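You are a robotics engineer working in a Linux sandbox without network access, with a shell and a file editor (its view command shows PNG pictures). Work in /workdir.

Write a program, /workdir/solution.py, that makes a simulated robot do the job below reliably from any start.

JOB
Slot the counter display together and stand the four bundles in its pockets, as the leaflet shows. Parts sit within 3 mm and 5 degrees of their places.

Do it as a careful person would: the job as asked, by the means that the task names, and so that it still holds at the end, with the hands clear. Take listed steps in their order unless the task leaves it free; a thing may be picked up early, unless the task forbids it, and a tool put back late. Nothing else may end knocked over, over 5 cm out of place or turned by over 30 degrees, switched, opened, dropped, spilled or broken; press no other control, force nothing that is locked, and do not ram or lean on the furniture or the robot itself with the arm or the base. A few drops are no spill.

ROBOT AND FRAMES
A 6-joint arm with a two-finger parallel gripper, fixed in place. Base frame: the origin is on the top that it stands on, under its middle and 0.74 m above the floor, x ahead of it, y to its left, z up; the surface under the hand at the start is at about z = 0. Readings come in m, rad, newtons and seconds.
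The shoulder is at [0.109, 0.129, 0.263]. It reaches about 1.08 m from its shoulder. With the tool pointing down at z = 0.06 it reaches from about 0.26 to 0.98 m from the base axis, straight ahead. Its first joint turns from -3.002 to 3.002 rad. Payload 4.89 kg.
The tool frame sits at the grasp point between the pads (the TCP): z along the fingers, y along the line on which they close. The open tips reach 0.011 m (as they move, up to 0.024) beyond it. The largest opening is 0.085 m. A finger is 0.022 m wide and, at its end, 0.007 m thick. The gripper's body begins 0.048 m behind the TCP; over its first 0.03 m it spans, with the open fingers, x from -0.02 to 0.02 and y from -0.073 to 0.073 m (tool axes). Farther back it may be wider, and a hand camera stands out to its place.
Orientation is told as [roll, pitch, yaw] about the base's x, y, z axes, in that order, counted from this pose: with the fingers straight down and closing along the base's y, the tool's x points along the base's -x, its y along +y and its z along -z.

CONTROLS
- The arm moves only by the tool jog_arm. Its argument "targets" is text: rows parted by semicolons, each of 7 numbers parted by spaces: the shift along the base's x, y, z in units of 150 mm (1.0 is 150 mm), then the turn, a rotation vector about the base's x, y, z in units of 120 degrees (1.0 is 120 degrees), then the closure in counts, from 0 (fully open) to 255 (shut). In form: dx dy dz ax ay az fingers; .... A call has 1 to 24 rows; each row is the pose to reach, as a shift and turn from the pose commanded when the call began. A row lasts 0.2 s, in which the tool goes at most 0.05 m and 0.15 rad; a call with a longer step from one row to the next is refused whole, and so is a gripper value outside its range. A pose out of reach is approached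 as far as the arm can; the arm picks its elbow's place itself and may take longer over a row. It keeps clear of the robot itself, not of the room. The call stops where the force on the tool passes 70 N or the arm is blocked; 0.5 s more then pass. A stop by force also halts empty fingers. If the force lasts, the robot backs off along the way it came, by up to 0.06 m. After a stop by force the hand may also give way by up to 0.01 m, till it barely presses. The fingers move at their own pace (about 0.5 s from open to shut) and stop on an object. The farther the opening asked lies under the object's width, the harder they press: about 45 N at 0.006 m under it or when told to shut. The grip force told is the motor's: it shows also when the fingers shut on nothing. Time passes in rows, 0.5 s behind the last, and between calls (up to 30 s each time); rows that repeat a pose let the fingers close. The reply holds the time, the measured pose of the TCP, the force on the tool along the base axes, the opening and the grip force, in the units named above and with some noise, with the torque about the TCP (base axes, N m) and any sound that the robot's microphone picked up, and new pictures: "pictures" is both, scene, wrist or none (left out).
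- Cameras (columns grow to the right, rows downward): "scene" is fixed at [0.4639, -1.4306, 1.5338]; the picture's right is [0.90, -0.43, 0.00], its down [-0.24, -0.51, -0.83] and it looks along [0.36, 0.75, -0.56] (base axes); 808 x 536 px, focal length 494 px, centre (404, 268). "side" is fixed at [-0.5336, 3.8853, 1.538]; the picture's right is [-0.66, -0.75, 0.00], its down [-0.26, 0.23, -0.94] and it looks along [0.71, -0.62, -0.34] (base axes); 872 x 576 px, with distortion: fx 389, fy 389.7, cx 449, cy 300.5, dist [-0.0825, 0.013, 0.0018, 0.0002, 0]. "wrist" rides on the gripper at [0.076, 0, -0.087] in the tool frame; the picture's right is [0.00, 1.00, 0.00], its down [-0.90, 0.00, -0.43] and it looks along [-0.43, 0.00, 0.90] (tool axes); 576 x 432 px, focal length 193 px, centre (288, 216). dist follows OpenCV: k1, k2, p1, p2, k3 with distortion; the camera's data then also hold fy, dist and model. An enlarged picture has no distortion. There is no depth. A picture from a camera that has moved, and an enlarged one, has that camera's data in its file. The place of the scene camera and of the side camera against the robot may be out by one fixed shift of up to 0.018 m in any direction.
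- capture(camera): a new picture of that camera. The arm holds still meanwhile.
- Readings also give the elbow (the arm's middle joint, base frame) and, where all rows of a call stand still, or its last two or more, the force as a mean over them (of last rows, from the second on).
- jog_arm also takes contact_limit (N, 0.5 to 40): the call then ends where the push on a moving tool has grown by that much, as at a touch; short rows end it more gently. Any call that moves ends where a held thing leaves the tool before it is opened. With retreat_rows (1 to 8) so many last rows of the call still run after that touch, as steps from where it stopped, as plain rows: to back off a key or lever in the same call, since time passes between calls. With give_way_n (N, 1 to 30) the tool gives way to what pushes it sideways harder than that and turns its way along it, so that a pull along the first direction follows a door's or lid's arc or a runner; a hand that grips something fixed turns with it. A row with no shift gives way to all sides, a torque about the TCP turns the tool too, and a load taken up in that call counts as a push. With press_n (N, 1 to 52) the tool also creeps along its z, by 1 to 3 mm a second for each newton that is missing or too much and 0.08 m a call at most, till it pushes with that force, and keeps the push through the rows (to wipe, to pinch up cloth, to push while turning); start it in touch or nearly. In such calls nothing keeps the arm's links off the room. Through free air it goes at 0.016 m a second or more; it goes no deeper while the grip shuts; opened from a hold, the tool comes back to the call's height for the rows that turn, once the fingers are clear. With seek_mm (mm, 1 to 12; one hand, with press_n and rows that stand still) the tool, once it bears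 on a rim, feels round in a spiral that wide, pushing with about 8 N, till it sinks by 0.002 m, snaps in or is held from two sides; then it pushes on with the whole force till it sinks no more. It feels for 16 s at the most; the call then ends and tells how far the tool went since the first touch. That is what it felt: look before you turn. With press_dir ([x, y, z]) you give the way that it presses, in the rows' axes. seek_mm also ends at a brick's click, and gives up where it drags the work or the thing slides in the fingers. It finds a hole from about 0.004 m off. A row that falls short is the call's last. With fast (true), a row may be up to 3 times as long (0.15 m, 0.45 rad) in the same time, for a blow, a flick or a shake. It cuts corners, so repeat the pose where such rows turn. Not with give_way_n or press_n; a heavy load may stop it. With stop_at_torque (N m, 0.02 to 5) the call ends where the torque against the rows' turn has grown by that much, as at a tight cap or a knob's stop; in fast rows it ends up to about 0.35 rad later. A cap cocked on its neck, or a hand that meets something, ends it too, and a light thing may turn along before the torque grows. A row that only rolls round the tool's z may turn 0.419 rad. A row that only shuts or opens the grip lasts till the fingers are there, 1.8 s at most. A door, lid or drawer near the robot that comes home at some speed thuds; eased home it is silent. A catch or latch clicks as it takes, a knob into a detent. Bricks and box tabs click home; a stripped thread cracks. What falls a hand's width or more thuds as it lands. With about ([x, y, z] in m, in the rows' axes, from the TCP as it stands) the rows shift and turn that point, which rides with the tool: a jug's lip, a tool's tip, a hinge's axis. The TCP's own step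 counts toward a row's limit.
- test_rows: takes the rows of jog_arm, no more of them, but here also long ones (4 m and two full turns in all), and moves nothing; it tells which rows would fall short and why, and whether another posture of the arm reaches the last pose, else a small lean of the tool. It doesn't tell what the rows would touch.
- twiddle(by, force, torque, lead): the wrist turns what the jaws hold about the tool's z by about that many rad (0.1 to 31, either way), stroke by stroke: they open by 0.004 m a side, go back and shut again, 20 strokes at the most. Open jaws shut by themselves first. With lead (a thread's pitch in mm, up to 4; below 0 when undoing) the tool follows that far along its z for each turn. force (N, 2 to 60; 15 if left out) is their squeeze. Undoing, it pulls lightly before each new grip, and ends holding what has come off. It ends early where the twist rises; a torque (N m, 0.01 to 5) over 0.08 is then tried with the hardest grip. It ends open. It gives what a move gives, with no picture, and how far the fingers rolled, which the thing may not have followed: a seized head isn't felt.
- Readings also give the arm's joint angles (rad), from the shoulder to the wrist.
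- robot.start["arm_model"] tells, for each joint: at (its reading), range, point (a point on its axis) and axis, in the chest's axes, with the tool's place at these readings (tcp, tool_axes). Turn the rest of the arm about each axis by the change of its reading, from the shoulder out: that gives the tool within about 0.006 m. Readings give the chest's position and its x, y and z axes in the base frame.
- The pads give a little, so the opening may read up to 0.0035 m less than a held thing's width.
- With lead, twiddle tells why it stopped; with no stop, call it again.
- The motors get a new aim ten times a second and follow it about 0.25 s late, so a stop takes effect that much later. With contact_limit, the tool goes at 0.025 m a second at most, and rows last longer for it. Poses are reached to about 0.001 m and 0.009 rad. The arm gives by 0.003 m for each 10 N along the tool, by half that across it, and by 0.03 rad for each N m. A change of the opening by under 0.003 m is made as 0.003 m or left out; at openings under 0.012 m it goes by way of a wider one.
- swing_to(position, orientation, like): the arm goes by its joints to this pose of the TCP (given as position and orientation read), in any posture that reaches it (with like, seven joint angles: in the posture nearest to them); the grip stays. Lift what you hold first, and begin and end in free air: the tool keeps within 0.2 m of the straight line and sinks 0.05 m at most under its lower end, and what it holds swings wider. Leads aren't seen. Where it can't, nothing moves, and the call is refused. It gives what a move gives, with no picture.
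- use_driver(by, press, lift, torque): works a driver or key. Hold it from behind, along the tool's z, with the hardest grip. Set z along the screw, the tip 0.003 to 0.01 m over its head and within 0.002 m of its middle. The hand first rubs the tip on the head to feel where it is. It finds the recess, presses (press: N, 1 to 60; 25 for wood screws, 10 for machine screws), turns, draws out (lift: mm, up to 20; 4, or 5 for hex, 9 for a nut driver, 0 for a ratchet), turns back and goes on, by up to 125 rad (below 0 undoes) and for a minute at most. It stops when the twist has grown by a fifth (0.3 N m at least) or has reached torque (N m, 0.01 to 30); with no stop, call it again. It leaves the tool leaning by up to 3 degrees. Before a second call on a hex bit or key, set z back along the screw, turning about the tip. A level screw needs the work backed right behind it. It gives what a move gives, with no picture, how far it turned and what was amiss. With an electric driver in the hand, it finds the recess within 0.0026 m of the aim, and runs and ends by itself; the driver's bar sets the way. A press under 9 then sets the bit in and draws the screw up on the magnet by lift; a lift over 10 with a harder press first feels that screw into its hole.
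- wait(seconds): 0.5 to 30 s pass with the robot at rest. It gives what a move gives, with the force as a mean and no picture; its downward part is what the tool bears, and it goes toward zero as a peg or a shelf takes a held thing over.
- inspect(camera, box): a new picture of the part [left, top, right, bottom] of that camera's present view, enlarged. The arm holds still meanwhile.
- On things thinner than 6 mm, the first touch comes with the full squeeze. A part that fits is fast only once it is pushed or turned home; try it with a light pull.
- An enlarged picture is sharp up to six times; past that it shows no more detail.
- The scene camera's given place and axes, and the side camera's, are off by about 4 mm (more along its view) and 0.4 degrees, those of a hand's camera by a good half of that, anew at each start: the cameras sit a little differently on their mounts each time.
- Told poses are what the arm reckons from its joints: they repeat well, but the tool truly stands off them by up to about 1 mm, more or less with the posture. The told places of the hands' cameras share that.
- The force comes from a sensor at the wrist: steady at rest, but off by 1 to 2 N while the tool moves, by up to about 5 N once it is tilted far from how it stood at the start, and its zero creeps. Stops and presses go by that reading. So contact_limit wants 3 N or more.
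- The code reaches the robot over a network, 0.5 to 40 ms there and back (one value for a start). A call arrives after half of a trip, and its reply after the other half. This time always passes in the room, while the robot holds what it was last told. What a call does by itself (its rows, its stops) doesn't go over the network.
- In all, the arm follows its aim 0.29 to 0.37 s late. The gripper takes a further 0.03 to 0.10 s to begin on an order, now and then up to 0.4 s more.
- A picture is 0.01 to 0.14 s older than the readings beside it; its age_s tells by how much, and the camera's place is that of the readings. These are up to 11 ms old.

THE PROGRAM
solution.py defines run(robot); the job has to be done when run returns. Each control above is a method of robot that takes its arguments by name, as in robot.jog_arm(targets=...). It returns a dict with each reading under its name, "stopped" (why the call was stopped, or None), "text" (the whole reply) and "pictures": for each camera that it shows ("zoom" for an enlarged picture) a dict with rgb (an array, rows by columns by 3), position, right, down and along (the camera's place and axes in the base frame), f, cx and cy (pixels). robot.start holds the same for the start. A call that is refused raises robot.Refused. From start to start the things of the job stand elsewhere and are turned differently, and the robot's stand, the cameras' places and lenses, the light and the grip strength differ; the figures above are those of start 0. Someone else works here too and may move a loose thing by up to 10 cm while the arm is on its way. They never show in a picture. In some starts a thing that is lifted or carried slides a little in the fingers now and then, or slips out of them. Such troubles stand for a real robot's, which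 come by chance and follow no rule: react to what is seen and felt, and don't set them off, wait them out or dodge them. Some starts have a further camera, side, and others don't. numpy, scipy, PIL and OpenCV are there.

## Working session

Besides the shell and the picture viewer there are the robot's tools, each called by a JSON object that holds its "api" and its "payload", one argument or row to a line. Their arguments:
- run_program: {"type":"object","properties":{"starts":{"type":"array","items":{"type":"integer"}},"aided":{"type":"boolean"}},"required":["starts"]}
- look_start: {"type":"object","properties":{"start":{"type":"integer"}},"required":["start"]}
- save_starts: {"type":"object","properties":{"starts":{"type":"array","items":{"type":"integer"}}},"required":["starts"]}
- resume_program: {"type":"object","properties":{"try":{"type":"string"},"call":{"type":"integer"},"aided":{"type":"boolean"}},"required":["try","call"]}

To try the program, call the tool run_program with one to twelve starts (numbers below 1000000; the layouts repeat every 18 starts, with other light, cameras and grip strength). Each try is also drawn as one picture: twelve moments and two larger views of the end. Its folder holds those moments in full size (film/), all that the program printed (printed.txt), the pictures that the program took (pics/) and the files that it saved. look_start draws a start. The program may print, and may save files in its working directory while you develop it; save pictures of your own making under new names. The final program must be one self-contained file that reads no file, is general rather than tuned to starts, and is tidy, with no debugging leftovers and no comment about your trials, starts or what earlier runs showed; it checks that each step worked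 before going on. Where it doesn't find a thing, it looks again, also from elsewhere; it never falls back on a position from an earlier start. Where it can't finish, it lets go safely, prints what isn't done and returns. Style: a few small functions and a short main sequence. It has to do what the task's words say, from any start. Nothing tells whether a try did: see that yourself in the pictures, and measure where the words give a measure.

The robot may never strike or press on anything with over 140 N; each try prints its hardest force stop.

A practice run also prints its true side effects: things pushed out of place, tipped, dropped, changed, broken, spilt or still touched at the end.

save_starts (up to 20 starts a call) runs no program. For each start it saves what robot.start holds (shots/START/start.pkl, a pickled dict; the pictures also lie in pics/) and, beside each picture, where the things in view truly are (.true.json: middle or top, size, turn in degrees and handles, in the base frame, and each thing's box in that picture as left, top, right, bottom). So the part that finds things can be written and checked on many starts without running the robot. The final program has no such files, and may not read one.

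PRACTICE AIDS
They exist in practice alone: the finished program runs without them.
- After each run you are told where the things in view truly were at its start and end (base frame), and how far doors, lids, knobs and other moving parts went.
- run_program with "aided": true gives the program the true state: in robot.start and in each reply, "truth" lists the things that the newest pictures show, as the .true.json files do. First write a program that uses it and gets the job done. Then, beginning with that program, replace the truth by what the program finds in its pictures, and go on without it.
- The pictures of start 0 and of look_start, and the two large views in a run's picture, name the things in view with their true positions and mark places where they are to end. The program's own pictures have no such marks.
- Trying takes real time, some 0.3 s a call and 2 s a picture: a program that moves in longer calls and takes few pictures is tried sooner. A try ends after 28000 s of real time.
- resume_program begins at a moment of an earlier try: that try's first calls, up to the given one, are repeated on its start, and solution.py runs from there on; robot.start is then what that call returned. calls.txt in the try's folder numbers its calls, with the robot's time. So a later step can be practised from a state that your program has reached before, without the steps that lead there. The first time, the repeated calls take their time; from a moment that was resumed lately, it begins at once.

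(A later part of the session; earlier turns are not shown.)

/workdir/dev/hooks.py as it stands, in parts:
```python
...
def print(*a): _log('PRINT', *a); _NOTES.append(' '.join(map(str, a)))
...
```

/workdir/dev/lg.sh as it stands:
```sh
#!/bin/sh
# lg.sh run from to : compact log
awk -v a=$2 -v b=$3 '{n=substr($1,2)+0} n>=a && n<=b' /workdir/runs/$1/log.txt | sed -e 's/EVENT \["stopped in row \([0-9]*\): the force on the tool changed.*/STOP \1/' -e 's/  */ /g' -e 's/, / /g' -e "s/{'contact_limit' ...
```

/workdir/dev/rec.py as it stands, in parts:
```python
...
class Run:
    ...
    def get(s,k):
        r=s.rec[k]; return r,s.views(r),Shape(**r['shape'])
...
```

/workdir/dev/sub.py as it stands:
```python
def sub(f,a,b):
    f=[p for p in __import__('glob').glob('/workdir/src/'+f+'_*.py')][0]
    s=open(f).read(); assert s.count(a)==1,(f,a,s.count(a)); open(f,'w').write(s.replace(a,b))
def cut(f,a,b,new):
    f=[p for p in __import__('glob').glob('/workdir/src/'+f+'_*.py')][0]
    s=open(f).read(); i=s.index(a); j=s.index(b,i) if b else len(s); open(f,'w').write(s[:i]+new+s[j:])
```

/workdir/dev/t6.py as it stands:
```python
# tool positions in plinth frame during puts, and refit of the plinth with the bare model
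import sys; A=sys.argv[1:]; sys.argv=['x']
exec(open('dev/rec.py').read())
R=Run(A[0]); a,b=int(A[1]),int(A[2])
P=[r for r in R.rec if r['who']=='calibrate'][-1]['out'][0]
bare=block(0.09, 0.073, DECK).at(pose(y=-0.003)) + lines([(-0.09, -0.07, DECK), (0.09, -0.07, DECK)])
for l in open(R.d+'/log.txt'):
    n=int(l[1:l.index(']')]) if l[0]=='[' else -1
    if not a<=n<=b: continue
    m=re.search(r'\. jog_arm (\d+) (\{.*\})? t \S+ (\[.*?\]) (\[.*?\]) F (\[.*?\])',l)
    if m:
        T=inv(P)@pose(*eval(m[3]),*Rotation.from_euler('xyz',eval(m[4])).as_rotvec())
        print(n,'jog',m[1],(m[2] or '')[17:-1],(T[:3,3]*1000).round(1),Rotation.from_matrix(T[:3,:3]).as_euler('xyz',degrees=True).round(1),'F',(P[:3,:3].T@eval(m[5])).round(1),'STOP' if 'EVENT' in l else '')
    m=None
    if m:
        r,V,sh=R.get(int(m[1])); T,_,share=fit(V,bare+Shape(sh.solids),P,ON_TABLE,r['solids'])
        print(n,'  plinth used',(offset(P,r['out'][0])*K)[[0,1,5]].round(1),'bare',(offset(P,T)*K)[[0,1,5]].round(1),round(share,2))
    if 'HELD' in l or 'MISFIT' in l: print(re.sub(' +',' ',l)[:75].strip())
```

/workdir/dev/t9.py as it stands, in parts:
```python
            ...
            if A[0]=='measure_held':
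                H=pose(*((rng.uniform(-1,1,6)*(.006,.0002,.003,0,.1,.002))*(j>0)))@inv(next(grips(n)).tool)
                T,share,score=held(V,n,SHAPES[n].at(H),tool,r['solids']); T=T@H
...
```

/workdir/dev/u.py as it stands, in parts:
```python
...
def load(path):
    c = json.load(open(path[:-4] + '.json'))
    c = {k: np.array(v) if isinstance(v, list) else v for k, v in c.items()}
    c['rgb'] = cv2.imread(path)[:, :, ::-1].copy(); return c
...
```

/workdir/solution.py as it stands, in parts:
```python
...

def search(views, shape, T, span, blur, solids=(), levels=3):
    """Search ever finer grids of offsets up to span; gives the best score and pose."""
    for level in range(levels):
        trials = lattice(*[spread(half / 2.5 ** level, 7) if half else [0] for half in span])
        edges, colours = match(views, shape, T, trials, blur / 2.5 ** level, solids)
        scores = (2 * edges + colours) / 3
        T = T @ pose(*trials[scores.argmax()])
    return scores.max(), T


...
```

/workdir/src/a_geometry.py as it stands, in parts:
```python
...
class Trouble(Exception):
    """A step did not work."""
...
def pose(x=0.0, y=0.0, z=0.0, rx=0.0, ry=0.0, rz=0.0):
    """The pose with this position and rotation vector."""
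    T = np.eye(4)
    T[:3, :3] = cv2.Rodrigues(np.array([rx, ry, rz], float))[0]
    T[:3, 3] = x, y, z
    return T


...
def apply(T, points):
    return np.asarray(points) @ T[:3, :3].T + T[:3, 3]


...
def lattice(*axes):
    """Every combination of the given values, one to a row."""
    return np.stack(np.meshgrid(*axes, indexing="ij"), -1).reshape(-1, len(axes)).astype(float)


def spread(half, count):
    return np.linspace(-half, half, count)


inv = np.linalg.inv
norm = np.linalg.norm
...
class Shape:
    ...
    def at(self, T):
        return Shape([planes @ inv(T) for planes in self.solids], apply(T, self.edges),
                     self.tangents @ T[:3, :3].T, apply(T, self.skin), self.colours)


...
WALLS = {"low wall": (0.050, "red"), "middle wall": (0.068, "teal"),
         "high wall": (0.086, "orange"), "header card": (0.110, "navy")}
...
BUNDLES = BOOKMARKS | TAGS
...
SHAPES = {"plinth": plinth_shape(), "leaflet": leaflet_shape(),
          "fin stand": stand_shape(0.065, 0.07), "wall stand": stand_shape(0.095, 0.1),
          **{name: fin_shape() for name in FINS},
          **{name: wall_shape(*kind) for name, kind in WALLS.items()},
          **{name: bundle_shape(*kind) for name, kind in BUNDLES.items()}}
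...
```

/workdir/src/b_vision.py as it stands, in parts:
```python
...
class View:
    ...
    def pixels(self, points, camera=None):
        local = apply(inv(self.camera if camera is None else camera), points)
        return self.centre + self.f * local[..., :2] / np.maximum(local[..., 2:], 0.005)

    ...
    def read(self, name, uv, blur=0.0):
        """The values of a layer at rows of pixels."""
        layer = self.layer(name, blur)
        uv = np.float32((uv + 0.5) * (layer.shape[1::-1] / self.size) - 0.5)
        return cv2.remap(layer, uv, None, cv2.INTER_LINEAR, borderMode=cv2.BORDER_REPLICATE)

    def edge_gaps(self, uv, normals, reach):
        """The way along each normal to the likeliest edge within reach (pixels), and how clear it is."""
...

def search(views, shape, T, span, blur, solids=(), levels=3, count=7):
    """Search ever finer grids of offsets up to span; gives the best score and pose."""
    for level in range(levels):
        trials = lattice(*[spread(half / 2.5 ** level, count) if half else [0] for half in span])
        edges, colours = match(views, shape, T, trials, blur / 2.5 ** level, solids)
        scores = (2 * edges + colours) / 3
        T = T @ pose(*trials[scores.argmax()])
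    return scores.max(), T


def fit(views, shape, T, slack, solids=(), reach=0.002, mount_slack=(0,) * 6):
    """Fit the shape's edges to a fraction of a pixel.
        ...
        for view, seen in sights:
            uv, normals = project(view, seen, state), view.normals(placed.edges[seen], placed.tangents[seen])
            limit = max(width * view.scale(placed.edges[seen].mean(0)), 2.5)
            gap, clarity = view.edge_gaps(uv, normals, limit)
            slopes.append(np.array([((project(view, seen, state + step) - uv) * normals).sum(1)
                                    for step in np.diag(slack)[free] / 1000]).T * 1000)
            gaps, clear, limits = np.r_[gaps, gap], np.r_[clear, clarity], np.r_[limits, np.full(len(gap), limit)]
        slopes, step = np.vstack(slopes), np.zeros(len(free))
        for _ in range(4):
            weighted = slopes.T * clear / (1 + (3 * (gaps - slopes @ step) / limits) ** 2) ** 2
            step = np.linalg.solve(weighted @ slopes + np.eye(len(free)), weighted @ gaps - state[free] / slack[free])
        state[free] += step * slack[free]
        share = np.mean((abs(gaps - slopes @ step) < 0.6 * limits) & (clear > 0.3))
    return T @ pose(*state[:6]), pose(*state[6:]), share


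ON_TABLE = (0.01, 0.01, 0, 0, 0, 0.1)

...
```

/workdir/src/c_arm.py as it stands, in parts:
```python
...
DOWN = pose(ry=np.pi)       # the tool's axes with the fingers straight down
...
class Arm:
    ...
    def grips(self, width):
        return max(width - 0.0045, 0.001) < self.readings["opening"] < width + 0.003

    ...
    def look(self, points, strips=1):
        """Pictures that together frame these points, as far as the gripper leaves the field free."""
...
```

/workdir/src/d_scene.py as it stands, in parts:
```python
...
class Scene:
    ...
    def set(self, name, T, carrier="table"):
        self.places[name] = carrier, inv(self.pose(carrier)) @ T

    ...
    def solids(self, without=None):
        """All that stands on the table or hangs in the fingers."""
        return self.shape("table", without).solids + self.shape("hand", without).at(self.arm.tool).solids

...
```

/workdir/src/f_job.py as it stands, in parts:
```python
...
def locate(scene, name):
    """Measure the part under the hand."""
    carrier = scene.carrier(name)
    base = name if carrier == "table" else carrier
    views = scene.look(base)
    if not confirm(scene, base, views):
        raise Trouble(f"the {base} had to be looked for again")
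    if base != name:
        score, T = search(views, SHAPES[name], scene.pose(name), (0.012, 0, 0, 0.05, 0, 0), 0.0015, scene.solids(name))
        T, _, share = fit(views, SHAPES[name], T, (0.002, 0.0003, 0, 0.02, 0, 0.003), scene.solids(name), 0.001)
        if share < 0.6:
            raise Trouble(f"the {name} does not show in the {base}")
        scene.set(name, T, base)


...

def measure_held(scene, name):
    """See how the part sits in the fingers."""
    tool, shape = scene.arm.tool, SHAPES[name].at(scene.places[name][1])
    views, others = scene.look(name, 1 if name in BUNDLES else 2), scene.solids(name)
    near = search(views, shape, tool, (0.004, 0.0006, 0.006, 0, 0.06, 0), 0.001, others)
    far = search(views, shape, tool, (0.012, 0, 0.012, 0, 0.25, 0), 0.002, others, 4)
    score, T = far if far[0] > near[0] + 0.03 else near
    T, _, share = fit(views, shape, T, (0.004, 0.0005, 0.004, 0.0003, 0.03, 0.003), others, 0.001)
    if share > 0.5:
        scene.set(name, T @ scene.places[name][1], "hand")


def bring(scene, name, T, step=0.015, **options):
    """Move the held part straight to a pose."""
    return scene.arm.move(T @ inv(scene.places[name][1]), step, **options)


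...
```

```bash
cd /workdir && cat > dev/slides.py <<'EOF'
# true pose of the held thing in the tool frame over time
import sys; A=sys.argv[1:]; sys.argv=['x']
exec(open('dev/off.py').read())
for run in A:
    TR=pickle.load(open(f'runs/{run}/tr.pkl','rb')); ref=None; ev=[]; holds=0
    for n,t,p,o,op,things in TR:
        tool=pose(*p,*Rotation.from_euler('xyz',o).as_rotvec())@DOWN
        held=None
        for th in things:
            w=[.004] if 'bundle' not in th[0] else [.026,.05]; q=apply(inv(tool),th[1])
            if any(x-.0045<op<x+.0005 for x in w) and op>.001 and abs(q[1])<.003 and norm(q)<.075: held=(th,q)
        if not held: ref=None; continue
        th,q=held
        if ref is None: ref=q; t0=t; holds+=1; lt=t; z0=th[1][2]; lz=z0
        if norm(q-ref)>.0018: ev.append('[%d] %s t%.0f-%.0f z%.0f-%.0f d%s'%(n,th[0][:9],lt-t0,t-t0,(lz-z0)*1000,(th[1][2]-z0)*1000,((q-ref)[[0,2]]*1000).round(0))); ref=q
        lt=t; lz=th[1][2]
    print(run,holds,'holds;','; '.join(ev))
EOF
python3 dev/slides.py 016_start17 016_start19 016_start31 016_start33 016_start34 014_start18 014_start23 014_start24 014_start25; python3 dev/t6.py 016_start33 160 200 | cut -c1-110
```

```text
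016_start17 11 holds; [51] side fin t2-6 z25-155 d[ 2. -0.]; [88] side fin t6-7 z155-155 d[ 2. -0.]; [137] side fin t13-14 z27-27 d[ 2. -0.]; [179] high wall t7-8 z155-155 d[-0.  0.]
016_start19 12 holds; [55] side fin t0-1 z0-12 d[-0. 13.]; [68] side fin t16-19 z12-0 d[-0. -2.]; [88] side fin t2-7 z25-148 d[-1.  6.]
016_start31 11 holds; [151] side fin t26-29 z12-0 d[-1. -3.]; [220] middle wa t20-23 z32-18 d[-1. -2.]
016_start33 11 holds; [186] high wall t20-22 z67-66 d[-2. -1.]; [194] high wall t29-31 z63-62 d[-1. -2.]
016_start34 12 holds; [87] side fin t0-2 z0-4 d[ 0. 21.]; [88] side fin t2-6 z4-130 d[-1.  4.]; [108] side fin t21-21 z0-0 d[-1. -4.]; [115] side fin t24-26 z0-0 d[-1. -4.]; [117] side fin t27-27 z0-0 d[ 1. -2.]; [153] side fin t60-61 z2-1 d[ 2. -1.]; [170] side fin t74-76 z0-0 d[ -1. -20.]; [171] side fin t76-79 z0-0 d[ -0. -22.]; [254] middle wa t2-5 z25-152 d[1. 2.]
014_start18 11 holds; [60] side fin t6-8 z155-22 d[0. 6.]; [215] middle wa t1-7 z25-152 d[1. 2.]; [216] middle wa t7-9 z152-148 d[2. 4.]; [309] bookmark  t10-16 z122-45 d[1. 7.]
014_start23 11 holds; [180] high wall t2-7 z25-152 d[0. 3.]; [274] low wall t11-16 z77-437 d[0. 2.]; [295] low wall t36-37 z75-74 d[1. 2.]; [388] gift tag  t5-7 z165-103 d[0. 3.]; [421] gift tag  t9-14 z106-405 d[1. 8.]
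014_start24 11 holds; 
014_start25 12 holds; [56] side fin t7-11 z155-149 d[0. 6.]; [129] side fin t1-7 z24-153 d[1. 2.]; [182] high wall t11-16 z112-45 d[-1. -2.]
160 jog 3  [-45.3  70.1 280. ] [-0.3 -0.1 90.2] F [ 0.1  0.3 -0.7] 
161 jog 12  [-243.4   66.4  182.5] [ -0.1   0.3 140.5] F [ 0.3 -0.1  0.5] 
164 jog 4  [-242.4   60.9  136.6] [ -0.1  -0.2 140.5] F [-0.1 -0.2  0.3] 
167 jog 9  6 [-245.    63.8   92.1] [ -0.1  -0.2 140.5] F [ 0.  -0.7  0.4] 
168 jog 3  [-245.1   63.6   92. ] [  0.   -0.2 140.2] F [-0.5 -1.5  0.4] 
169 jog 4  [-245.1   63.3  116.4] [  0.   -0.1 140.2] F [ 0.2  0.1 -0.8] 
170 jog 24  [-21.2  23.7 247.2] [0.  0.3 0.2] F [-0.9 -0.4 -0.3] 
171 jog 1  [-21.2  23.8 247.3] [-0.   0.3  0.3] F [-1.2  0.  -0.3] 
[175] HELD high wall [-1.75 -0.2 4.94 -0.03 -8.7 0.36]
176 jog 3  [-21.2  22.6 211.6] [-0.1  8.7 -0.2] F [-0.1 -0.7 -0.6] 
178 jog 1  [-21.3  22.7 211.3] [-0.1  8.7  0.7] F [ 0.4 -0.9 -0.4] 
[182] HELD high wall [-1.74 0.02 4.88 -0.03 -8.78 0.29]
183 jog 24  8 [-20.9  23.  162.1] [-0.2  8.2  0.6] F [ 0.3 -0.1 -2.1] STOP
184 jog 11  8 [-20.7  23.  161.2] [-0.   8.5  0.6] F [ 0.4 -0.6 -1.8] STOP
185 jog 1  [-20.2  23.3 161.6] [-0.1  8.6  0.6] F [-0.8 -1.3 -1. ] 
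186 jog 11  8 [-19.9  23.2 159.6] [-0.1  8.4  0.6] F [-0.3 -1.  -1.4] STOP
187 jog 1  [-21.9  22.4 160.2] [-0.   8.5  0.7] F [ 0.2  0.7 -0.1] 
188 jog 11  8 [-22.2  22.6 158. ] [-0.1  9.   0.7] F [ 0.5 -0.1 -1.8] STOP
189 jog 1  [-23.   23.3 158.4] [-0.2  8.9  0.5] F [ 0.4 -1.4 -1.8] 
190 jog 10  8 [-21.8  23.4 156.5] [-0.2  8.7  0.5] F [ 0.2 -0.7 -0.5] STOP
191 jog 1  [-20.1  22.4 156.9] [-0.   9.   0.7] F [-2.   0.9 -1.3] 
192 jog 9  8 [-20.2  22.8 155.3] [-0.1  8.8  0.6] F [-0.6  0.1 -1.4] STOP
193 jog 1  [-20.8  22.6 155.6] [0.  8.8 0.7] F [ 0.   1.1 -1.9] 
194 jog 9  8 [-21.   22.8 153.9] [-0.1  8.4  0.6] F [ 0.  -0.2 -1. ] STOP
195 jog 6  [-22.3  23.  252.7] [0.2 8.9 0.1] F [ 0.2 -0.3 -0.8] 
[199] HELD high wall [ 2.56 0.16 -3.77 -0.01 -6.81 0.46]
200 jog 4  [-18.2  21.8 202.8] [0.1 7.  0.6] F [-0.2 -0.1 -0.1] 
```

```bash
cd /workdir && python3 dev/t6.py 016_start34 86 162 | grep -v "jog 1 " | cut -c1-100 | awk 'NR<16 || /HELD|MISFIT/ || NR>52'; grep "HELD" runs/016_start19/log.txt | head -5; dev/lg.sh 016_start34 376 382 260
```

```text
86 jog 3  [144.6 216.1  89.7] [ 0.2 -0.3  8.5] F [ 0.1 -0.4  0.4] 
87 jog 4  [144.8 216.  114.8] [ 0.2 -0.3  8.5] F [-0.4 -0.9 -0.1] 
88 jog 18  [ -0.8   5.7 245.2] [ 0.   0.1 89.9] F [0. 0. 0.] 
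[92] HELD second fin [-2.74 0.99 -4.73 0. 1.08 -0.07]
93 jog 9  [  0.6   4.6 115.9] [ 0.1 -1.2 90.3] F [-0.7  2.6  6.6] 
[103] HELD second fin [-0.02 0.33 -6.56 0.01 -0.43 -0.26]
[114] HELD second fin [ 5.04 0.32 -10.74 0.02 -3.92 -0.24]
[125] HELD second fin [ 4.17 0.59 -6.71 0.02 -4.24 -0.31]
134 jog 6  8 [  0.3   8.8 104.6] [-0.1  4.  89.7] F [ 0.4 -0.6  1.1] STOP
135 jog 4  8 [  0.3   8.8 104.5] [-0.1  4.  89.7] F [ 0.4 -0.1  1. ] STOP
137 jog 4  8 [  0.    9.2 104.6] [-0.2  4.2 89.8] F [ 0.8 -0.3  1.4] STOP
139 jog 4  8 [  0.4   8.7 104.5] [ 0.   4.2 89.7] F [0.8 0.4 1.2] STOP
141 jog 4  8 [  0.1   8.7 104.5] [-0.1  4.2 89.7] F [1.2 0.1 1.6] STOP
143 jog 4  8 [  0.7   9.6 105. ] [ 0.   4.4 89.8] F [ 0.6 -0.7  1.1] STOP
145 jog 4  8 [  0.5   9.4 104.9] [ 0.   4.3 89.7] F [ 0.3 -0.2  1.1] STOP
[150] HELD second fin [ -2.28 0.68 -15.63 0.02 -0.71 -0.15]
[161] HELD second fin [ 0.71 0.74 -15.75 0.02 -0.01 -0.25]
[61]   HELD first fin [ 0.38  0.11 12.14  0.   -0.24  0.03]
[66]   HELD first fin [ 0.17 -0.03 12.31  0.   -0.17  0.02]
[93]   HELD second fin [ 0.68 -0.12  6.21  0.   -0.1  -0.  ]
[98]   HELD second fin [ 0.84 -0.05  6.39  0.01 -0.01  0.02]
[125]   HELD third fin [ 0.09 -0.13  0.32  0.01 -0.16 -0.24]
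[376] . jog_arm 10 cl6 [0.152 -0.6922 0.0863] [-0.005 0.003 -0.332] F [-0.5 0.0 0.5] [-0.02 -0.06 0.0] o 0.0684 0.1 
[377] . jog_arm 3 [0.1521 -0.692 0.0864] [0.002 0.007 -0.331] F [-0.3 0.2 1.0] [-0.04 -0.03 -0.02] o 0.0502 28.4 
[378] . jog_arm 4 [0.1522 -0.6928 0.1108] [0.004 0.007 -0.331] F [-1.2 -0.4 0.4] [0.05 -0.16 -0.03] o 0.0502 28.4 
[378] TRUTH gift tag bundle (0.152 -0.693 0.065) -109.0 0
[378] > put pink tags plinth
[379] . jog_arm 21 [0.1524 -0.6924 0.1914] [-0.002 0.007 -0.332] F [-0.1 0.2 0.4] [-0.02 -0.01 -0.03] o 0.0433 0.0 EVENT ['stopped in row 4: the held thing left the tool; the commanded pose is now the measured one']
[379] TRUTH gift tag bundle (0.142 -0.701 0.04) -110.0 0
[379] TROUBLE put the part slipped out of the fingers
[379] PRINT Trying again: the part slipped out of the fingers.
[379] > recover pink tags
[380] . jog_arm 3 [0.1524 -0.6924 0.1914] [-0.002 0.007 -0.332] F [-0.3 -0.4 0.3] [0.07 -0.04 -0.04] o 0.0543 0.1 
[381] . jog_arm 5 [0.1523 -0.692 0.2414] [-0.002 0.007 -0.332] F [-0.3 -0.5 0.2] [0.06 -0.04 -0.04] o 0.0543 0.1 
[381] > look_for pink tags
[381] > find ['pink tags'] -1.4391745925351984
[381] > find ['pink tags'] -1.4391745925351984
[382] . jog_arm 24 [0.4644 -0.4163 0.5005] [-0.002 -0.119 -0.799] F [-0.7 -0.8 -0.2] [0.08 -0.11 0.0] o 0.0543 0.1 
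```

```bash
cd /workdir && dev/lg.sh 016_start30 354 470 150 | grep -v "wait\|jog_arm\|> find\|TRUTH side\|TRUTH high" | head -40;  k=$(grep "^\[35[5-9]\].*fit#.*confirm" runs/016_start30/log.txt | sed 's/.*fit#\([0-9]*\).*/\1/'); python3 dev/rec.py 016_start30 $k $((k+1))
```

```text
[354] TROUBLE put the middle wall does not go in
[354] PRINT Trying again: the middle wall does not go in.
[354] > recover middle wall
[354] > put middle wall wall stand
[355] TRUTH middle wall (0.744 -0.411 0.201) 58.0 6
[355] TRUTH display plinth (0.748 -0.417 0.129) -122.0 1
[355] TRUTH header card (0.688 -0.324 0.065) 51.0 0
[356] TRUTH middle wall (0.755 -0.398 0.202) 51.0 6
[356] TRUTH display plinth (0.758 -0.404 0.13) -129.0 1
[357] TRUTH middle wall (0.755 -0.398 0.201) 51.0 6
[357] TRUTH display plinth (0.758 -0.404 0.129) -129.0 1
[358] fit#87 confirm wall stand score 0.36 share 0.48 pose [ 733.19 -386.7 0. 0. 0. 50.67] d [-0. -0.29 0. 0. 0. -0.01]
[358] > look_for wall stand
[359] TRUTH middle wall (0.683 -0.193 0.462) 145.0 1
[359] TRUTH display plinth (0.684 -0.185 0.389) -35.0 7
[360] TRUTH middle wall (0.66 -0.135 0.462) 167.0 0
[360] TRUTH display plinth (0.657 -0.127 0.389) -13.0 7
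[363] TRUTH middle wall (0.662 -0.346 0.462) 150.0 1
[363] TRUTH display plinth (0.662 -0.337 0.388) -30.0 8
[366] TRUTH display plinth (0.481 -0.441 0.388) -47.0 8
[366] TRUTH middle wall (0.479 -0.45 0.461) 133.0 0
[367] TRUTH middle wall (0.479 -0.45 0.462) 133.0 0
[368] fit#88 identify wall stand score 0.18 share 0.26 pose [852.92 -1.07 0. 0. 0. -43.52] d [-0.62 -0.72 0. 0. 0. 0.89]
[369] TRUTH display plinth (0.261 -0.402 0.388) -64.0 8
[369] TRUTH middle wall (0.257 -0.409 0.462) 116.0 0
[370] TRUTH display plinth (0.262 -0.402 0.387) -64.0 8
[370] TRUTH middle wall (0.258 -0.41 0.462) 116.0 0
[372] TRUTH display plinth (0.401 -0.188 0.387) -30.0 8
[372] TRUTH middle wall (0.402 -0.196 0.461) 150.0 1
[373] TRUTH middle wall (0.402 -0.196 0.462) 150.0 1
[375] TRUTH display plinth (0.507 0.042 0.387) 5.0 9
[375] TRUTH middle wall (0.513 0.036 0.462) -175.0 1
[376] TRUTH display plinth (0.507 0.041 0.387) 5.0 9
[376] TRUTH middle wall (0.513 0.035 0.462) -175.0 1
[377] fit#89 identify wall stand score 0.36 share 0.50 pose [ 733.66 -387. 0. 0. 0. 50.43] d [-0.65 -0.35 0. 0. 0. -0.25]
[378] TRUTH middle wall (0.69 0.181 0.461) -164.0 0
[378] TRUTH display plinth (0.682 0.186 0.385) 16.0 8
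[379] TRUTH middle wall (0.689 0.18 0.461) -164.0 0
[381] TRUTH middle wall (0.789 -0.087 0.461) 173.0 1
[381] TRUTH display plinth (0.783 -0.08 0.385) -7.0 9
```

View /workdir/v/a.png

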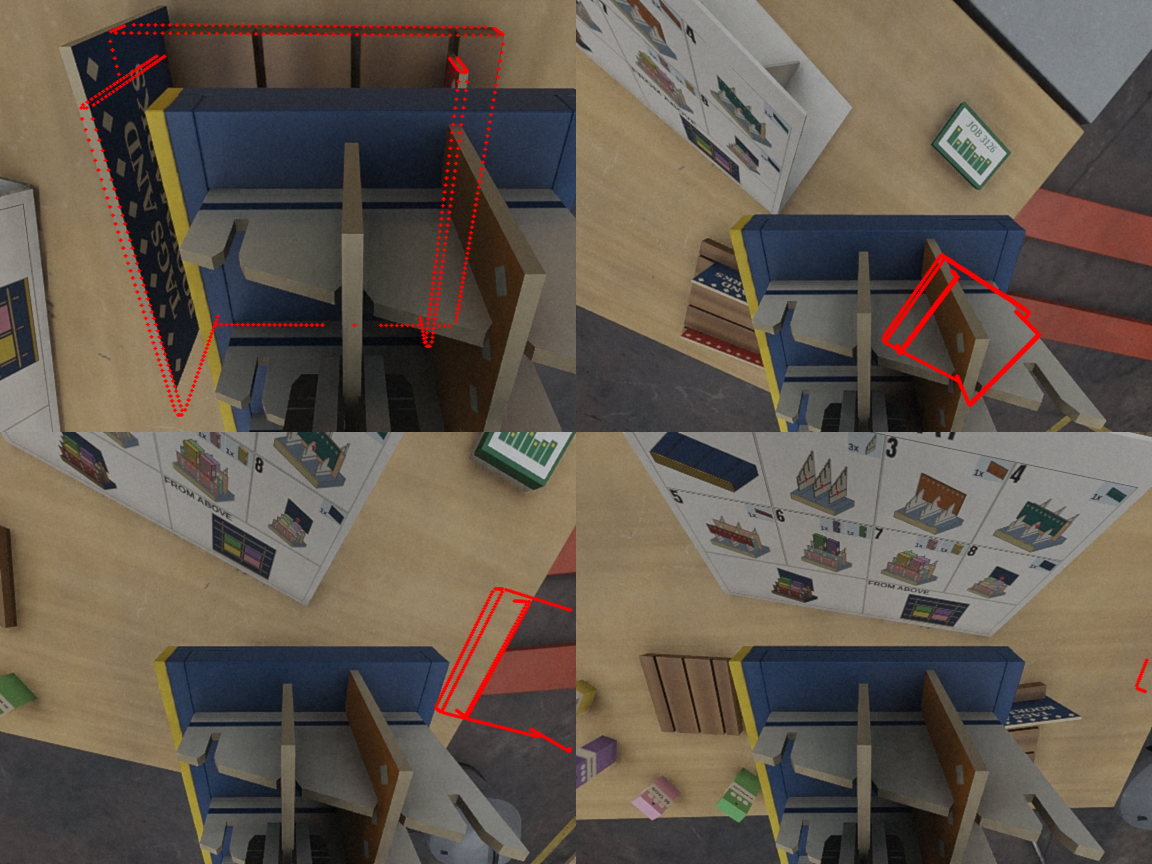

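```bash
cd /workdir && grep "wait" runs/016_start30/log.txt | sed 's/^\(\[[0-9]*\]\).*, \([0-9.]*\)\] \[.*F \(\[[^]]*\]\).*/\1 \2 \3/' | awk '{n=substr($1,2)+0} (n>180 && n<200) || (n>228 && n<240) || (n>300 && n<365)' | tr '\n' ';'; cat > /tmp/m.py <<'EOF'
def best_fit(views, shape, T, starts, slack, solids):
    best = T, 0.0
    for start in sorted(starts, key=lambda start: norm(start * (1, 1, 0.5, 0.1, 0.1, 0.1))):
        found, _, share = fit(views, shape, T @ pose(*start), slack, solids, 0.0015)
        if share > best[1] + 0.03:
            best = found, share
        if best[1] > 0.95:
            break
    return best
def held(views,name,shape,tool,others):
    t=time.time()
    T,share=best_fit(views,shape,tool,lattice(spread(.004,3),[0],[0,.008],[0],spread(.12,7),[0]),(0.004, 0.0005, 0.004, 0.0003, 0.03, 0.003),others)
    return T,share,time.time()-t
def stand(views,name,T,others):
    t=time.time()
    score, T = search(views, SHAPES[name], T, (0, 0, 0, 0.05, 0, 0), 0.0015, others, 2)
    T,share=best_fit(views,SHAPES[name],T,lattice(spread(.012,13),[0],[0],[0],[0],[0]),(0.002, 0.0003, 0, 0.02, 0, 0.003),others)
    return T,share,time.time()-t
EOF
sed -i 's/(.006,.0002,.003,0,.1,.002))\*(j>0)))@inv(next(grips(n)).tool)/(.003,.0003,.004,0,.08,.002))*(j>0)))@H0/; s/^        res=\[\]$/        res=[]; H0=inv(next(grips(n)).tool); H0=pose(*(apply(inv(tool),t[1])-apply(H0,(0,0,h\/2)))*(1,0,0))@H0/' dev/t9.py
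RS="016_start17 016_start19 016_start30 016_start31 016_start33 016_start34 014_start18 014_start23 014_start24 014_start25"
(python3 dev/t9.py measure_held $RS > /tmp/a.txt &  python3 dev/t9.py locate $RS > /tmp/b.txt; wait; echo; cat /tmp/a.txt; echo; cat /tmp/b.txt)
```

```text
[182] 0.1725 [-0.5, 0.1, -0.2];[185] 0.1267 [-0.2, -0.1, -0.2];[192] 0.2366 [0.3, 0.7, -1.0];[197] 0.1816 [-0.5, 0.0, -0.6];[232] 0.2377 [0.3, -0.2, -1.1];[237] 0.1767 [-0.1, -0.4, -0.5];[306] 0.2374 [0.2, -0.3, -1.2];[311] 0.1823 [0.3, -0.3, -0.7];[316] 0.1777 [0.4, -0.4, -0.7];[330] 0.2354 [0.5, 0.0, -1.6];[335] 0.1756 [0.3, -0.5, -0.7];[337] 0.1754 [0.2, -0.6, -0.5];[342] 0.18 [0.4, -0.7, -1.7];[357] 0.2361 [-0.1, 0.0, -5.9];[361] 0.4999 [0.5, -0.4, -6.1];[364] 0.5004 [0.6, -0.1, -6.6];
016_start30 56 middle wall x [-0.2 -0.1 -0.3 -0.9] pitch [ 0.4  0.3  0.4 -0.7] 0 share [0.98 0.98 0.99 0.96]
016_start31 56 middle wall x [-0.4 -0.4 -0.8 -0.8] pitch [ 0.3  0.3 -0.4 -0.4] 0 share [0.97 0.95 0.97 0.99]
016_start33 48 high wall x [-0.8 -1.5 -1.3 -1.1] pitch [-8.5 -9.4 -9.2 -8.9] 9 share [1. 1. 1. 1.]
014_start18 58 middle wall x [ 0.2 -9.   0.2  0.2] pitch [-6.6 -3.  -6.6 -6.6] 7 share [1.   0.94 1.   1.  ]
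014_start23 72 low wall x [-0.7 -0.5 -1.3 -0.6] pitch [-3.9 -4.  -3.6 -4. ] 4 share [1. 1. 1. 1.]
high wall 80 mean [-0.31 -0.01  0.42 -0.67  0.7   1.    0.02] std [0.51 0.37 2.26 1.99 2.03 0.01 0.01] min [0.96 0.01]
middle wall 80 mean [-0.31  0.01 -0.06 -0.27  0.85  0.99  0.04] std [1.07 0.32 0.64 1.97 1.96 0.01 0.08] min [0.94 0.01]
low wall 72 mean [-0.28  0.08  0.24 -0.29  0.33  0.99  0.02] std [0.53 0.34 1.1  0.92 0.94 0.01 0.02] min [0.95 0.01]
header card 72 mean [-0.07 -0.13 -0.16  0.03  0.06  1.    0.02] std [0.51 0.33 0.6  0.2  0.23 0.01 0.01] min [0.97 0.01]

016_start17 54 middle wall x [ 0.3 10.7  0.4  0.4] pitch [0. 0. 0. 0.] 0 share [0.99 0.92 0.97 0.96]
016_start17 66 low wall x [-0.2 -1.1 -1.1 -0.2] pitch [-0.  0.  0. -0.] 0 share [0.99 0.91 0.91 0.99]
016_start17 106 header card x [ 0.4 -0.4  0.4  0.4] pitch [ 0. -0.  0.  0.] 0 share [0.93 0.93 0.93 0.93]
016_start19 42 high wall x [-0.7  4.1 -0.7 -0.7] pitch [-0.  0. -0. -0.] 0 share [1.   0.97 1.   1.  ]
016_start19 52 middle wall x [-0.4 -0.4 -0.4 -1.3] pitch [0. 0. 0. 0.] 0 share [1.   1.   1.   0.91]
016_start19 110 header card x [ 1.1 -1.8 -1.9  1.4] pitch [ 0. -0. -0.  0.] 0 share [0.91 0.92 0.92 0.91]
016_start31 42 high wall x [0.7 0.7 0.7 2. ] pitch [-0. -0. -0.  0.] 0 share [1. 1. 1. 1.]
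016_start31 44 high wall x [0.4 1.6 1.3 1.3] pitch [-0. -0. -0. -0.] 0 share [0.97 0.99 0.98 0.98]
016_start33 42 high wall x [-0.5 -0.5 -0.5  0.4] pitch [0. 0. 0. 0.] 0 share [1.   1.   1.   0.92]
016_start33 44 high wall x [-0.5 -0.5  1.  -0.5] pitch [-0. -0. -0. -0.] 0 share [0.92 0.92 0.92 0.92]
016_start33 76 middle wall x [-0.3 -0.3  0.7 -0.3] pitch [0. 0. 0. 0.] 0 share [1.   1.   0.91 1.  ]
016_start33 78 middle wall x [-0.1 -9.1  1.3 -9. ] pitch [-0.  0. -0.  0.] 0 share [0.91 0.89 0.91 0.89]
016_start33 88 low wall x [-0.3 -0.3 -0.3 -2.3] pitch [-0. -0. -0. -0.] 0 share [0.99 0.99 0.99 0.9 ]
016_start33 128 header card x [ 0.6  0.6  0.7 -0.6] pitch [-0. -0. -0.  0.] 0 share [0.92 0.92 0.92 0.92]
014_start18 42 high wall x [-0.4  0.4 -0.4 -0.4] pitch [0. 0. 0. 0.] 0 share [1.   0.92 1.   1.  ]
014_start18 68 low wall x [ 0.2 -0.9 -0.9 -0.9] pitch [ 0. -0. -0. -0.] 0 share [0.91 1.   1.   1.  ]
014_start23 114 header card x [0.8 0.8 0.8 1.5] pitch [ 0. -0.  0.  0.] 0 share [1.   1.   1.   0.92]
014_start24 54 middle wall x [-0.1 -0.1 -0.1  0.7] pitch [0. 0. 0. 0.] 0 share [1.   1.   1.   0.91]
014_start24 62 low wall x [ 0.2 -0.5 -0.5 -0.5] pitch [-0. -0. -0. -0.] 0 share [0.91 1.   1.   1.  ]
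014_start24 64 low wall x [ 0.3 -0.5 -0.5 -0.5] pitch [-0. -0. -0. -0.] 0 share [0.9 1.  1.  1. ]
014_start25 54 middle wall x [-0.1 -0.1 -0.1  0.8] pitch [-0. -0. -0. -0.] 0 share [1.   1.   1.   0.91]
014_start25 62 low wall x [ -0.1 -20.4  -0.1  -0.1] pitch [0. 0. 0. 0.] 0 share [1.   0.98 1.   1.  ]
high wall 80 mean [ 0.06 -0.06  0.    0.    0.    0.99  0.05] std [0.72 0.29 0.   0.   0.   0.02 0.03] min [0.92 0.01]
middle wall 80 mean [-0.12 -0.01  0.    0.    0.    0.99  0.05] std [1.91 0.17 0.   0.   0.   0.03 0.03] min [0.89 0.01]
low wall 72 mean [-0.61 -0.02  0.   -0.    0.    0.99  0.05] std [2.4  0.16 0.   0.   0.   0.03 0.03] min [0.9  0.01]
header card 72 mean [-0.07  0.18 -0.   -0.    0.    0.98  0.06] std [0.65 0.26 0.   0.   0.   0.03 0.04] min [0.91 0.01]
```

```bash
cd /workdir && python3 - <<'EOF'
exec(open('dev/sub.py').read())
sub('b','levels=3, count=7):','levels=3):')
sub('b','half / 2.5 ** level, count)','half / 2.5 ** level, 7)')
sub('b','''ON_TABLE = (0.01''','''def best_fit(views, shape, T, starts, slack, solids):
    """Fit from these offsets, the likeliest first; a far one has to explain more edges than a near one."""
    costs = norm(starts * (5, 5, 1.5, 0.25, 0.25, 0.25), axis=1)
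    best = -1.0, T, 0.0
    for k in np.argsort(costs):
        if best[0] > 0.97 - costs[k]:
            break
        found, _, share = fit(views, shape, T @ pose(*starts[k]), slack, solids, 0.0015)
        best = max(best, (share - costs[k], found, share), key=lambda option: option[0])
    return best[1:]


ON_TABLE = (0.01''')
cut('f','''        score, T = search(views, SHAPES[name], scene.pose(name), (0.012''','''            raise Trouble(f"the {name} does not show''','''        others, slides = scene.solids(name), lattice(spread(0.014, 15), [0], [0], [0], [0], [0])
        _, T = search(views, SHAPES[name], scene.pose(name), (0, 0, 0, 0.05, 0, 0), 0.0015, others, 2)
        T, share = best_fit(views, SHAPES[name], T, slides, (0.002, 0.0003, 0, 0.02, 0, 0.003), others)
        if share < 0.7:
''')
cut('f','def measure_held(','def bring(','''def measure_held(scene, name):
    """See how the part sits in the fingers; tells whether it shows there."""
    tool, shape = scene.arm.tool, SHAPES[name].at(scene.places[name][1])
    room = np.vstack([apply(tool @ pose(x, 0, z), shape.edges) for x, z in ((-0.006, 0), (0.008, 0.02))])
    views = scene.arm.look(room, 1 if name in BUNDLES else 2)
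    slides = lattice(spread(0.012, 7), [0], np.arange(-0.009, 0.031, 0.003), [0], spread(0.16, 9), [0])
    T, share = best_fit(views, shape, tool, slides, (0.004, 0.0005, 0.004, 0.0003, 0.03, 0.003), scene.solids(name))
    if share > 0.7:
        scene.set(name, T @ scene.places[name][1], "hand")
    return share > 0.7


''')
EOF
cat > dev/t9.py <<'EOF'
# held measuring from wrong priors, against the truth
import sys; A=sys.argv[1:]; sys.argv=['x']
exec(open('dev/rec.py').read())
rng=np.random.default_rng(0); import collections; S=collections.defaultdict(list)
slides = lattice(spread(0.012, 7), [0], np.arange(-0.009, 0.031, 0.003), [0], spread(0.16, 9), [0])
for run in A:
    R=Run(run); TR=pickle.load(open(R.d+'/tr.pkl','rb')); cnt=collections.Counter()
    for k,r in enumerate(R.rec):
        n=r['name']
        if r['who']!='measure_held': continue
        cnt[n]+=1
        if cnt[n]>2: continue
        r,V,sh=R.get(k); h=SHAPES[n].edges[:,2].max(); tool=V[0].tool; key=n.split()[-1][:3] if n not in WALLS else n
        t=min([t for t in [x for x in TR if x[0]<=r['views'][-1]['n']][-1][5] if key in t[0]],key=lambda t:norm(t[1]-tool[:3,3]),default=None)
        if t is None or norm(t[1]-tool[:3,3])>.08: continue
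        if n in WALLS: H0=inv(next(grips(n)).tool)
        else:
            a,b=SHAPES[n].edges,sh.edges; Q=Rotation.align_vectors(b-b.mean(0),a-a.mean(0))[0]
            H0=min((inv(g.tool) for g in grips(n)),key=lambda H:(Q.inv()*Rotation.from_matrix(H[:3,:3])).magnitude())
        H0=pose(*(apply(inv(tool),t[1])-apply(H0,(0,0,h/2)))*(1,0,1))@H0; res=[]
        for j in range(3):
            H=pose(*(((rng.uniform(-1,1,6)-(0,0,1,0,0,0))*(.003,.0003,.004*j*j*.75,0,.1,.002))*(j>0)))@H0; t0=time.time()
            T,share=best_fit(V,SHAPES[n].at(H),tool,slides,(0.004, 0.0005, 0.004, 0.0003, 0.03, 0.003),r['solids']); T=T@H
            res.append(np.r_[-(apply(inv(T),t[1])-(0,0,h/2))*1000,np.degrees(np.arccos(min(T[2,2],1))),t[3],share,time.time()-t0])
        res=np.array(res); S[n.split()[-1]].append(res)
        if abs(res[:,:2]).max()>1.6 or abs(res[:,2]).max()>3 or abs(res[:,3]-t[3]).max()>1.2: print(run,k,n,'x',res[:,0].round(1),'z',res[:,2].round(1),'tilt',res[:,3].round(1),t[3],'share',res[:,5].round(2))
for n,v in S.items(): v=np.vstack(v); print(n,len(v),'mean',v.mean(0).round(2),'std',v.std(0).round(2)[:3],'min',v.min(0)[5].round(2),'tmax',v.max(0)[6].round(1))
EOF
(python3 dev/t9.py 016_start17 016_start19 016_start30 016_start31 016_start34 > /tmp/a.txt &  python3 dev/t9.py 016_start33 014_start18 014_start23 014_start24 014_start25 > /tmp/b.txt; wait; cat /tmp/a.txt; echo; cat /tmp/b.txt)
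```

```text
016_start17 68 low wall x [-1.1 -1.1  3.2] z [1.4 1.4 6. ] tilt [0.3 0.3 7.9] 0 share [1.   1.   0.99]
016_start17 78 purple bookmarks x [-0.3 -0.3 15.8] z [-0.1 -0.2 35. ] tilt [0.1 0.1 6.5] 1 share [0.83 0.83 0.89]
016_start17 92 pink tags x [-0.5 -0.5 -0.5] z [ 0.3  0.3 34.2] tilt [0.4 0.4 0.2] 1 share [1. 1. 1.]
016_start19 38 third fin x [-0.3 -0.7 -0.3] z [0.2 0.4 0.2] tilt [0.3 1.3 0.4] 0 share [1.   0.97 1.  ]
016_start31 92 pink tags x [0.2 0.2 0.2] z [0.1 6.7 8.6] tilt [0.3 0.4 0.2] 0 share [0.98 1.   0.97]
016_start31 100 yellow tags x [-0.3 -0.3 -0.3] z [-0.2 -0.3 37.7] tilt [0.3 0.4 0.3] 0 share [1.   0.97 1.  ]
016_start34 109 yellow tags x [-0.1 -0.1 -0.1] z [-0.8 -0.7 33.1] tilt [0.2 0.2 0.2] 0 share [0.98 0.98 1.  ]
fin 90 mean [0.02 0.02 0.62 0.4  0.2  0.99 0.34] std [0.47 0.45 0.45] min 0.94 tmax 4.3
wall 84 mean [-0.2  -0.03  0.15  0.75  0.43  0.99  0.06] std [0.63 0.38 1.04] min 0.97 tmax 1.0
bookmarks 48 mean [ 0.37 -0.17  0.65  0.43  0.12  0.98  0.51] std [2.28 0.4  5.03] min 0.83 tmax 6.1
tags 48 mean [-0.03  0.11  2.5   0.3   0.12  0.99  0.14] std [0.36 0.5  8.55] min 0.97 tmax 0.9
card 24 mean [-0.07 -0.14  0.18  0.19  0.    0.99  0.07] std [0.64 0.32 0.79] min 0.97 tmax 0.4

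016_start33 18 first fin x [-0.8 -1.3 -0.8] z [1.1 1.3 1.1] tilt [0.3 1.5 0.3] 0 share [1. 1. 1.]
016_start33 114 pink tags x [-0.5 -0.5 -0.4] z [ 0.4  0.4 34.2] tilt [0.2 0.2 0.2] 0 share [0.97 0.97 1.  ]
014_start23 18 first fin x [-0.7 -0.3 -0.2] z [1.  0.8 0.7] tilt [1.4 0.5 0.2] 0 share [0.95 0.98 0.96]
014_start23 38 third fin x [-0.5 -0.4 -0.5] z [0.8 0.4 0.7] tilt [1.4 1.4 1.4] 0 share [1.   0.99 1.  ]
014_start23 46 high wall x [-1.5 -1.7 -1.5] z [7.4 5.5 7.7] tilt [2.4 3.  2.4] 3 share [0.98 0.99 0.99]
014_start23 48 high wall x [-0.8 -0.7 -0.9] z [6.9 5.7 7.5] tilt [0.4 0.3 0.5] 0 share [0.97 1.   1.  ]
014_start23 68 low wall x [-1.5 -1.7 -1.7] z [3.9 5.3 5.6] tilt [0.2 0.1 0.1] 0 share [1. 1. 1.]
014_start23 72 low wall x [-1.3 -1.4 -1.5] z [4.2 4.9 5.4] tilt [3.6 3.5 3.5] 4 share [1. 1. 1.]
014_start23 96 pink tags x [0.4 0.3 0.4] z [-0.4 -0.8 33.2] tilt [0.4 0.1 0.1] 0 share [0.96 0.99 1.  ]
014_start24 68 low wall x [-0.6 -1.7 -0.6] z [0.1 3.2 0.3] tilt [0.2 3.5 0.2] 0 share [1.   0.98 1.  ]
014_start24 92 pink tags x [0.2 0.2 0.2] z [-0.5 -0.5  5. ] tilt [0.2 0.1 0.8] 0 share [1.   1.   0.97]
014_start24 98 yellow tags x [0.2 0.2 0.2] z [-0.6 -1.3 33. ] tilt [0.9 1.4 0.7] 0 share [1.   0.99 1.  ]
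014_start24 100 yellow tags x [0.1 0.1 0.1] z [-0.8 14.6 -0.8] tilt [0.2 0.8 0.3] 1 share [1.   0.97 0.99]
014_start25 82 green bookmarks x [-0.1 23.6  0.6] z [ -0.9 -23.3  -1.6] tilt [ 0.4 13.7  0.9] 1 share [0.86 0.92 0.83]
014_start25 84 green bookmarks x [ 4.6  4.5 20.5] z [-2.8 -2.9 -7.3] tilt [ 2.1  1.2 15.1] 0 share [0.89 0.89 0.92]
014_start25 104 yellow tags x [0.4 0.3 0.4] z [-0.7 -0.7  6.2] tilt [0.6 2.1 0.5] 0 share [0.99 0.97 0.97]
fin 90 mean [-0.33  0.11  0.63  0.4   0.1   0.99  0.34] std [0.39 0.43 0.31] min 0.95 tmax 2.4
wall 90 mean [-0.35  0.08  0.81  1.04  0.83  0.99  0.06] std [0.57 0.32 2.11] min 0.97 tmax 0.5
bookmarks 60 mean [ 0.78 -0.07 -0.87  0.94  0.25  0.97  0.87] std [4.06 0.36 3.12] min 0.83 tmax 6.1
tags 60 mean [-0.16  0.01  1.97  0.45  0.25  0.99  0.13] std [0.43 0.5  7.55] min 0.96 tmax 0.9
card 30 mean [-0.08 -0.12 -0.15  0.27  0.1   1.    0.05] std [0.34 0.34 0.44] min 0.96 tmax 0.3
```

```bash
cd /workdir && python3 - <<'EOF'
s=open('dev/t9.py').read()
s=s.replace("if r['who']!='measure_held': continue","if r['who']!='measure_held' or n not in BUNDLES: continue").replace(".004*j*j*.75",".003*j").replace("range(3):","range(4):")
s=s.replace("T,share=best_fit(V,SHAPES[n].at(H),tool,slides,(0.004, 0.0005, 0.004, 0.0003, 0.03, 0.003),r['solids'])","T,share=held(V,SHAPES[n].at(H),tool,r['solids'])")
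s=s.replace("rng=np","exec(open('/tmp/m.py').read()); rng=np")
open('dev/t10.py','w').write(s)
EOF
cat > /tmp/m.py <<'EOF'
def held(views,shape,tool,others):
    near = search(views, shape, tool, (0.004, 0.0006, 0.006, 0, 0.06, 0), 0.001, others)
    far = search(views, shape, tool@pose(z=.008), (0.009, 0, 0.012, 0, 0.2, 0), 0.002, others, 4)
    score, T = far if far[0] > near[0] + 0.03 else near
    T, _, share = fit(views, shape, T, (0.004, 0.0005, 0.004, 0.0003, 0.03, 0.003), others, 0.001)
    return T,share
EOF
(python3 dev/t10.py 016_start17 016_start19 016_start30 016_start31 016_start34 > /tmp/a.txt &  python3 dev/t10.py 016_start33 014_start18 014_start23 014_start24 014_start25 > /tmp/b.txt; wait; cat /tmp/a.txt; echo; cat /tmp/b.txt); python3 dev/rec.py 014_start25 82 84 94 104
```

```text
016_start17 76 purple bookmarks x [-0.2 -0.2 -0.2 -0.9] z [-0.7 -0.7 -0.7  9.4] tilt [1.  1.  1.  3.6] 0 share [0.97 0.97 0.96 0.62]
016_start31 92 pink tags x [0.2 0.2 0.2 0.2] z [ 0.1  0.1 10.7  0.1] tilt [0.3 0.3 2.7 0.3] 0 share [0.99 0.96 0.78 1.  ]
016_start31 100 yellow tags x [-0.3 -0.3 -0.3 -0.3] z [-0.2 -0.2 -0.3  6.5] tilt [0.3 0.4 0.3 6.6] 0 share [0.97 0.97 0.97 0.57]
bookmarks 64 mean [-0.05 -0.15  0.1   0.36  0.12  0.96  0.1 ] std [0.38 0.4  1.22] min 0.62 tmax 0.2
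tags 64 mean [-0.03  0.17  0.18  0.43  0.12  0.98  0.09] std [0.36 0.6  1.59] min 0.57 tmax 0.1

014_start18 78 purple bookmarks x [0.2 0.2 0.2 0.2] z [-0.4 -0.4 -0.4  7.6] tilt [0.5 0.5 0.5 0.9] 1 share [0.99 0.99 0.99 0.73]
014_start24 100 yellow tags x [0.1 0.1 0.1 0.1] z [-0.9 -0.9 -0.9 13.7] tilt [0.2 0.2 0.2 1.5] 1 share [0.99 0.99 0.99 0.95]
014_start25 104 yellow tags x [0.4 0.4 0.4 0.4] z [-0.7 -0.7 -1.2 -0.7] tilt [0.6 0.6 1.8 0.6] 0 share [0.99 0.99 0.98 0.96]
bookmarks 80 mean [-0.04 -0.05  0.03  0.29  0.25  0.94  0.1 ] std [0.3  0.36 0.92] min 0.73 tmax 0.2
tags 80 mean [-0.17 -0.02 -0.    0.44  0.25  0.99  0.09] std [0.45 0.52 1.59] min 0.95 tmax 0.1
```

View /workdir/v/a.png

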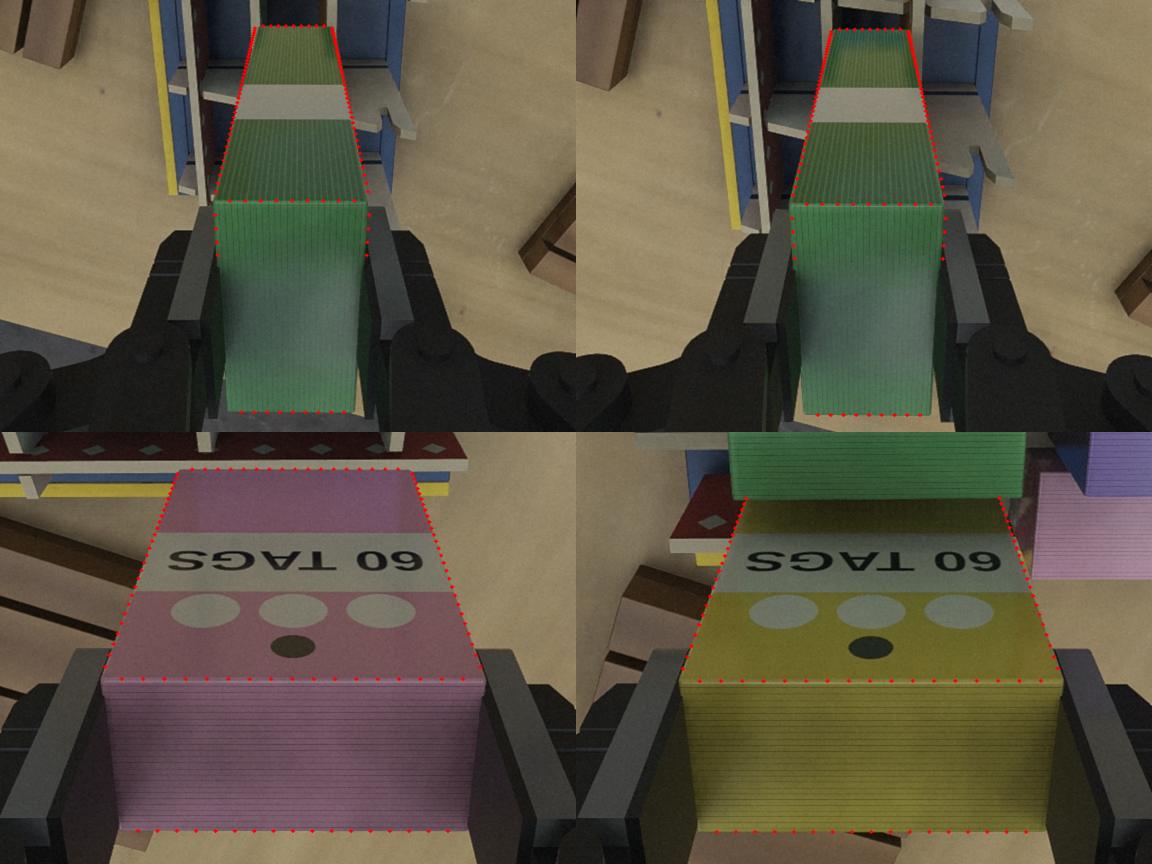

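```bash
cd /workdir && cat > /tmp/r.py <<'EOF'
import sys; sys.argv=['x']
exec(open('dev/rec.py').read())
for run in ('014_start24','014_start25'):
  R=Run(run); seen=set()
  for k,r in enumerate(R.rec):
    if r['who']=='confirm' and r['name'] in BUNDLES:
        r,V,sh=R.get(k); T=r['out'][0]; h=BUNDLES[r['name']][0]; v=V[0]; c=apply(inv(T),v.camera[:3,3]); o=[]
        for z in ((.059,.081) if h>.1 else (.033,.055)):
            p=lattice([.025*np.sign(c[0])],spread(.01,7),[z]) if abs(c[0])>abs(c[1]) else lattice(spread(.022,9),[.013*np.sign(c[1])],[z])
            p=apply(T,p); uv=v.pixels(p); d=v.pixels(p+(0,0,.001))-uv; n=norm(d,axis=1)
            o.append(z*1000+np.median(v.edge_gaps(uv,d/n[:,None],4)[0]/n))
        print(r['name'],np.round(o,1),end='; ')
EOF
python3 /tmp/r.py
```

```text
purple bookmarks [57.2 79.8]; purple bookmarks [57.7 80.1]; green bookmarks [57.9 80.3]; green bookmarks [58.1 80.4]; pink tags [33.1 55.6]; pink tags [33.2 55.6]; yellow tags [33.1 55.4]; yellow tags [33.2 55.5]; purple bookmarks [57.9 80.2]; purple bookmarks [58.  80.4]; green bookmarks [57.7 80.1]; green bookmarks [58.  80.3]; pink tags [33.7 55.9]; pink tags [33.9 56. ]; pink tags [33.2 55.3]; pink tags [33.2 55.4]; yellow tags [33.1 55.3]; yellow tags [33.1 55.5]; 
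```

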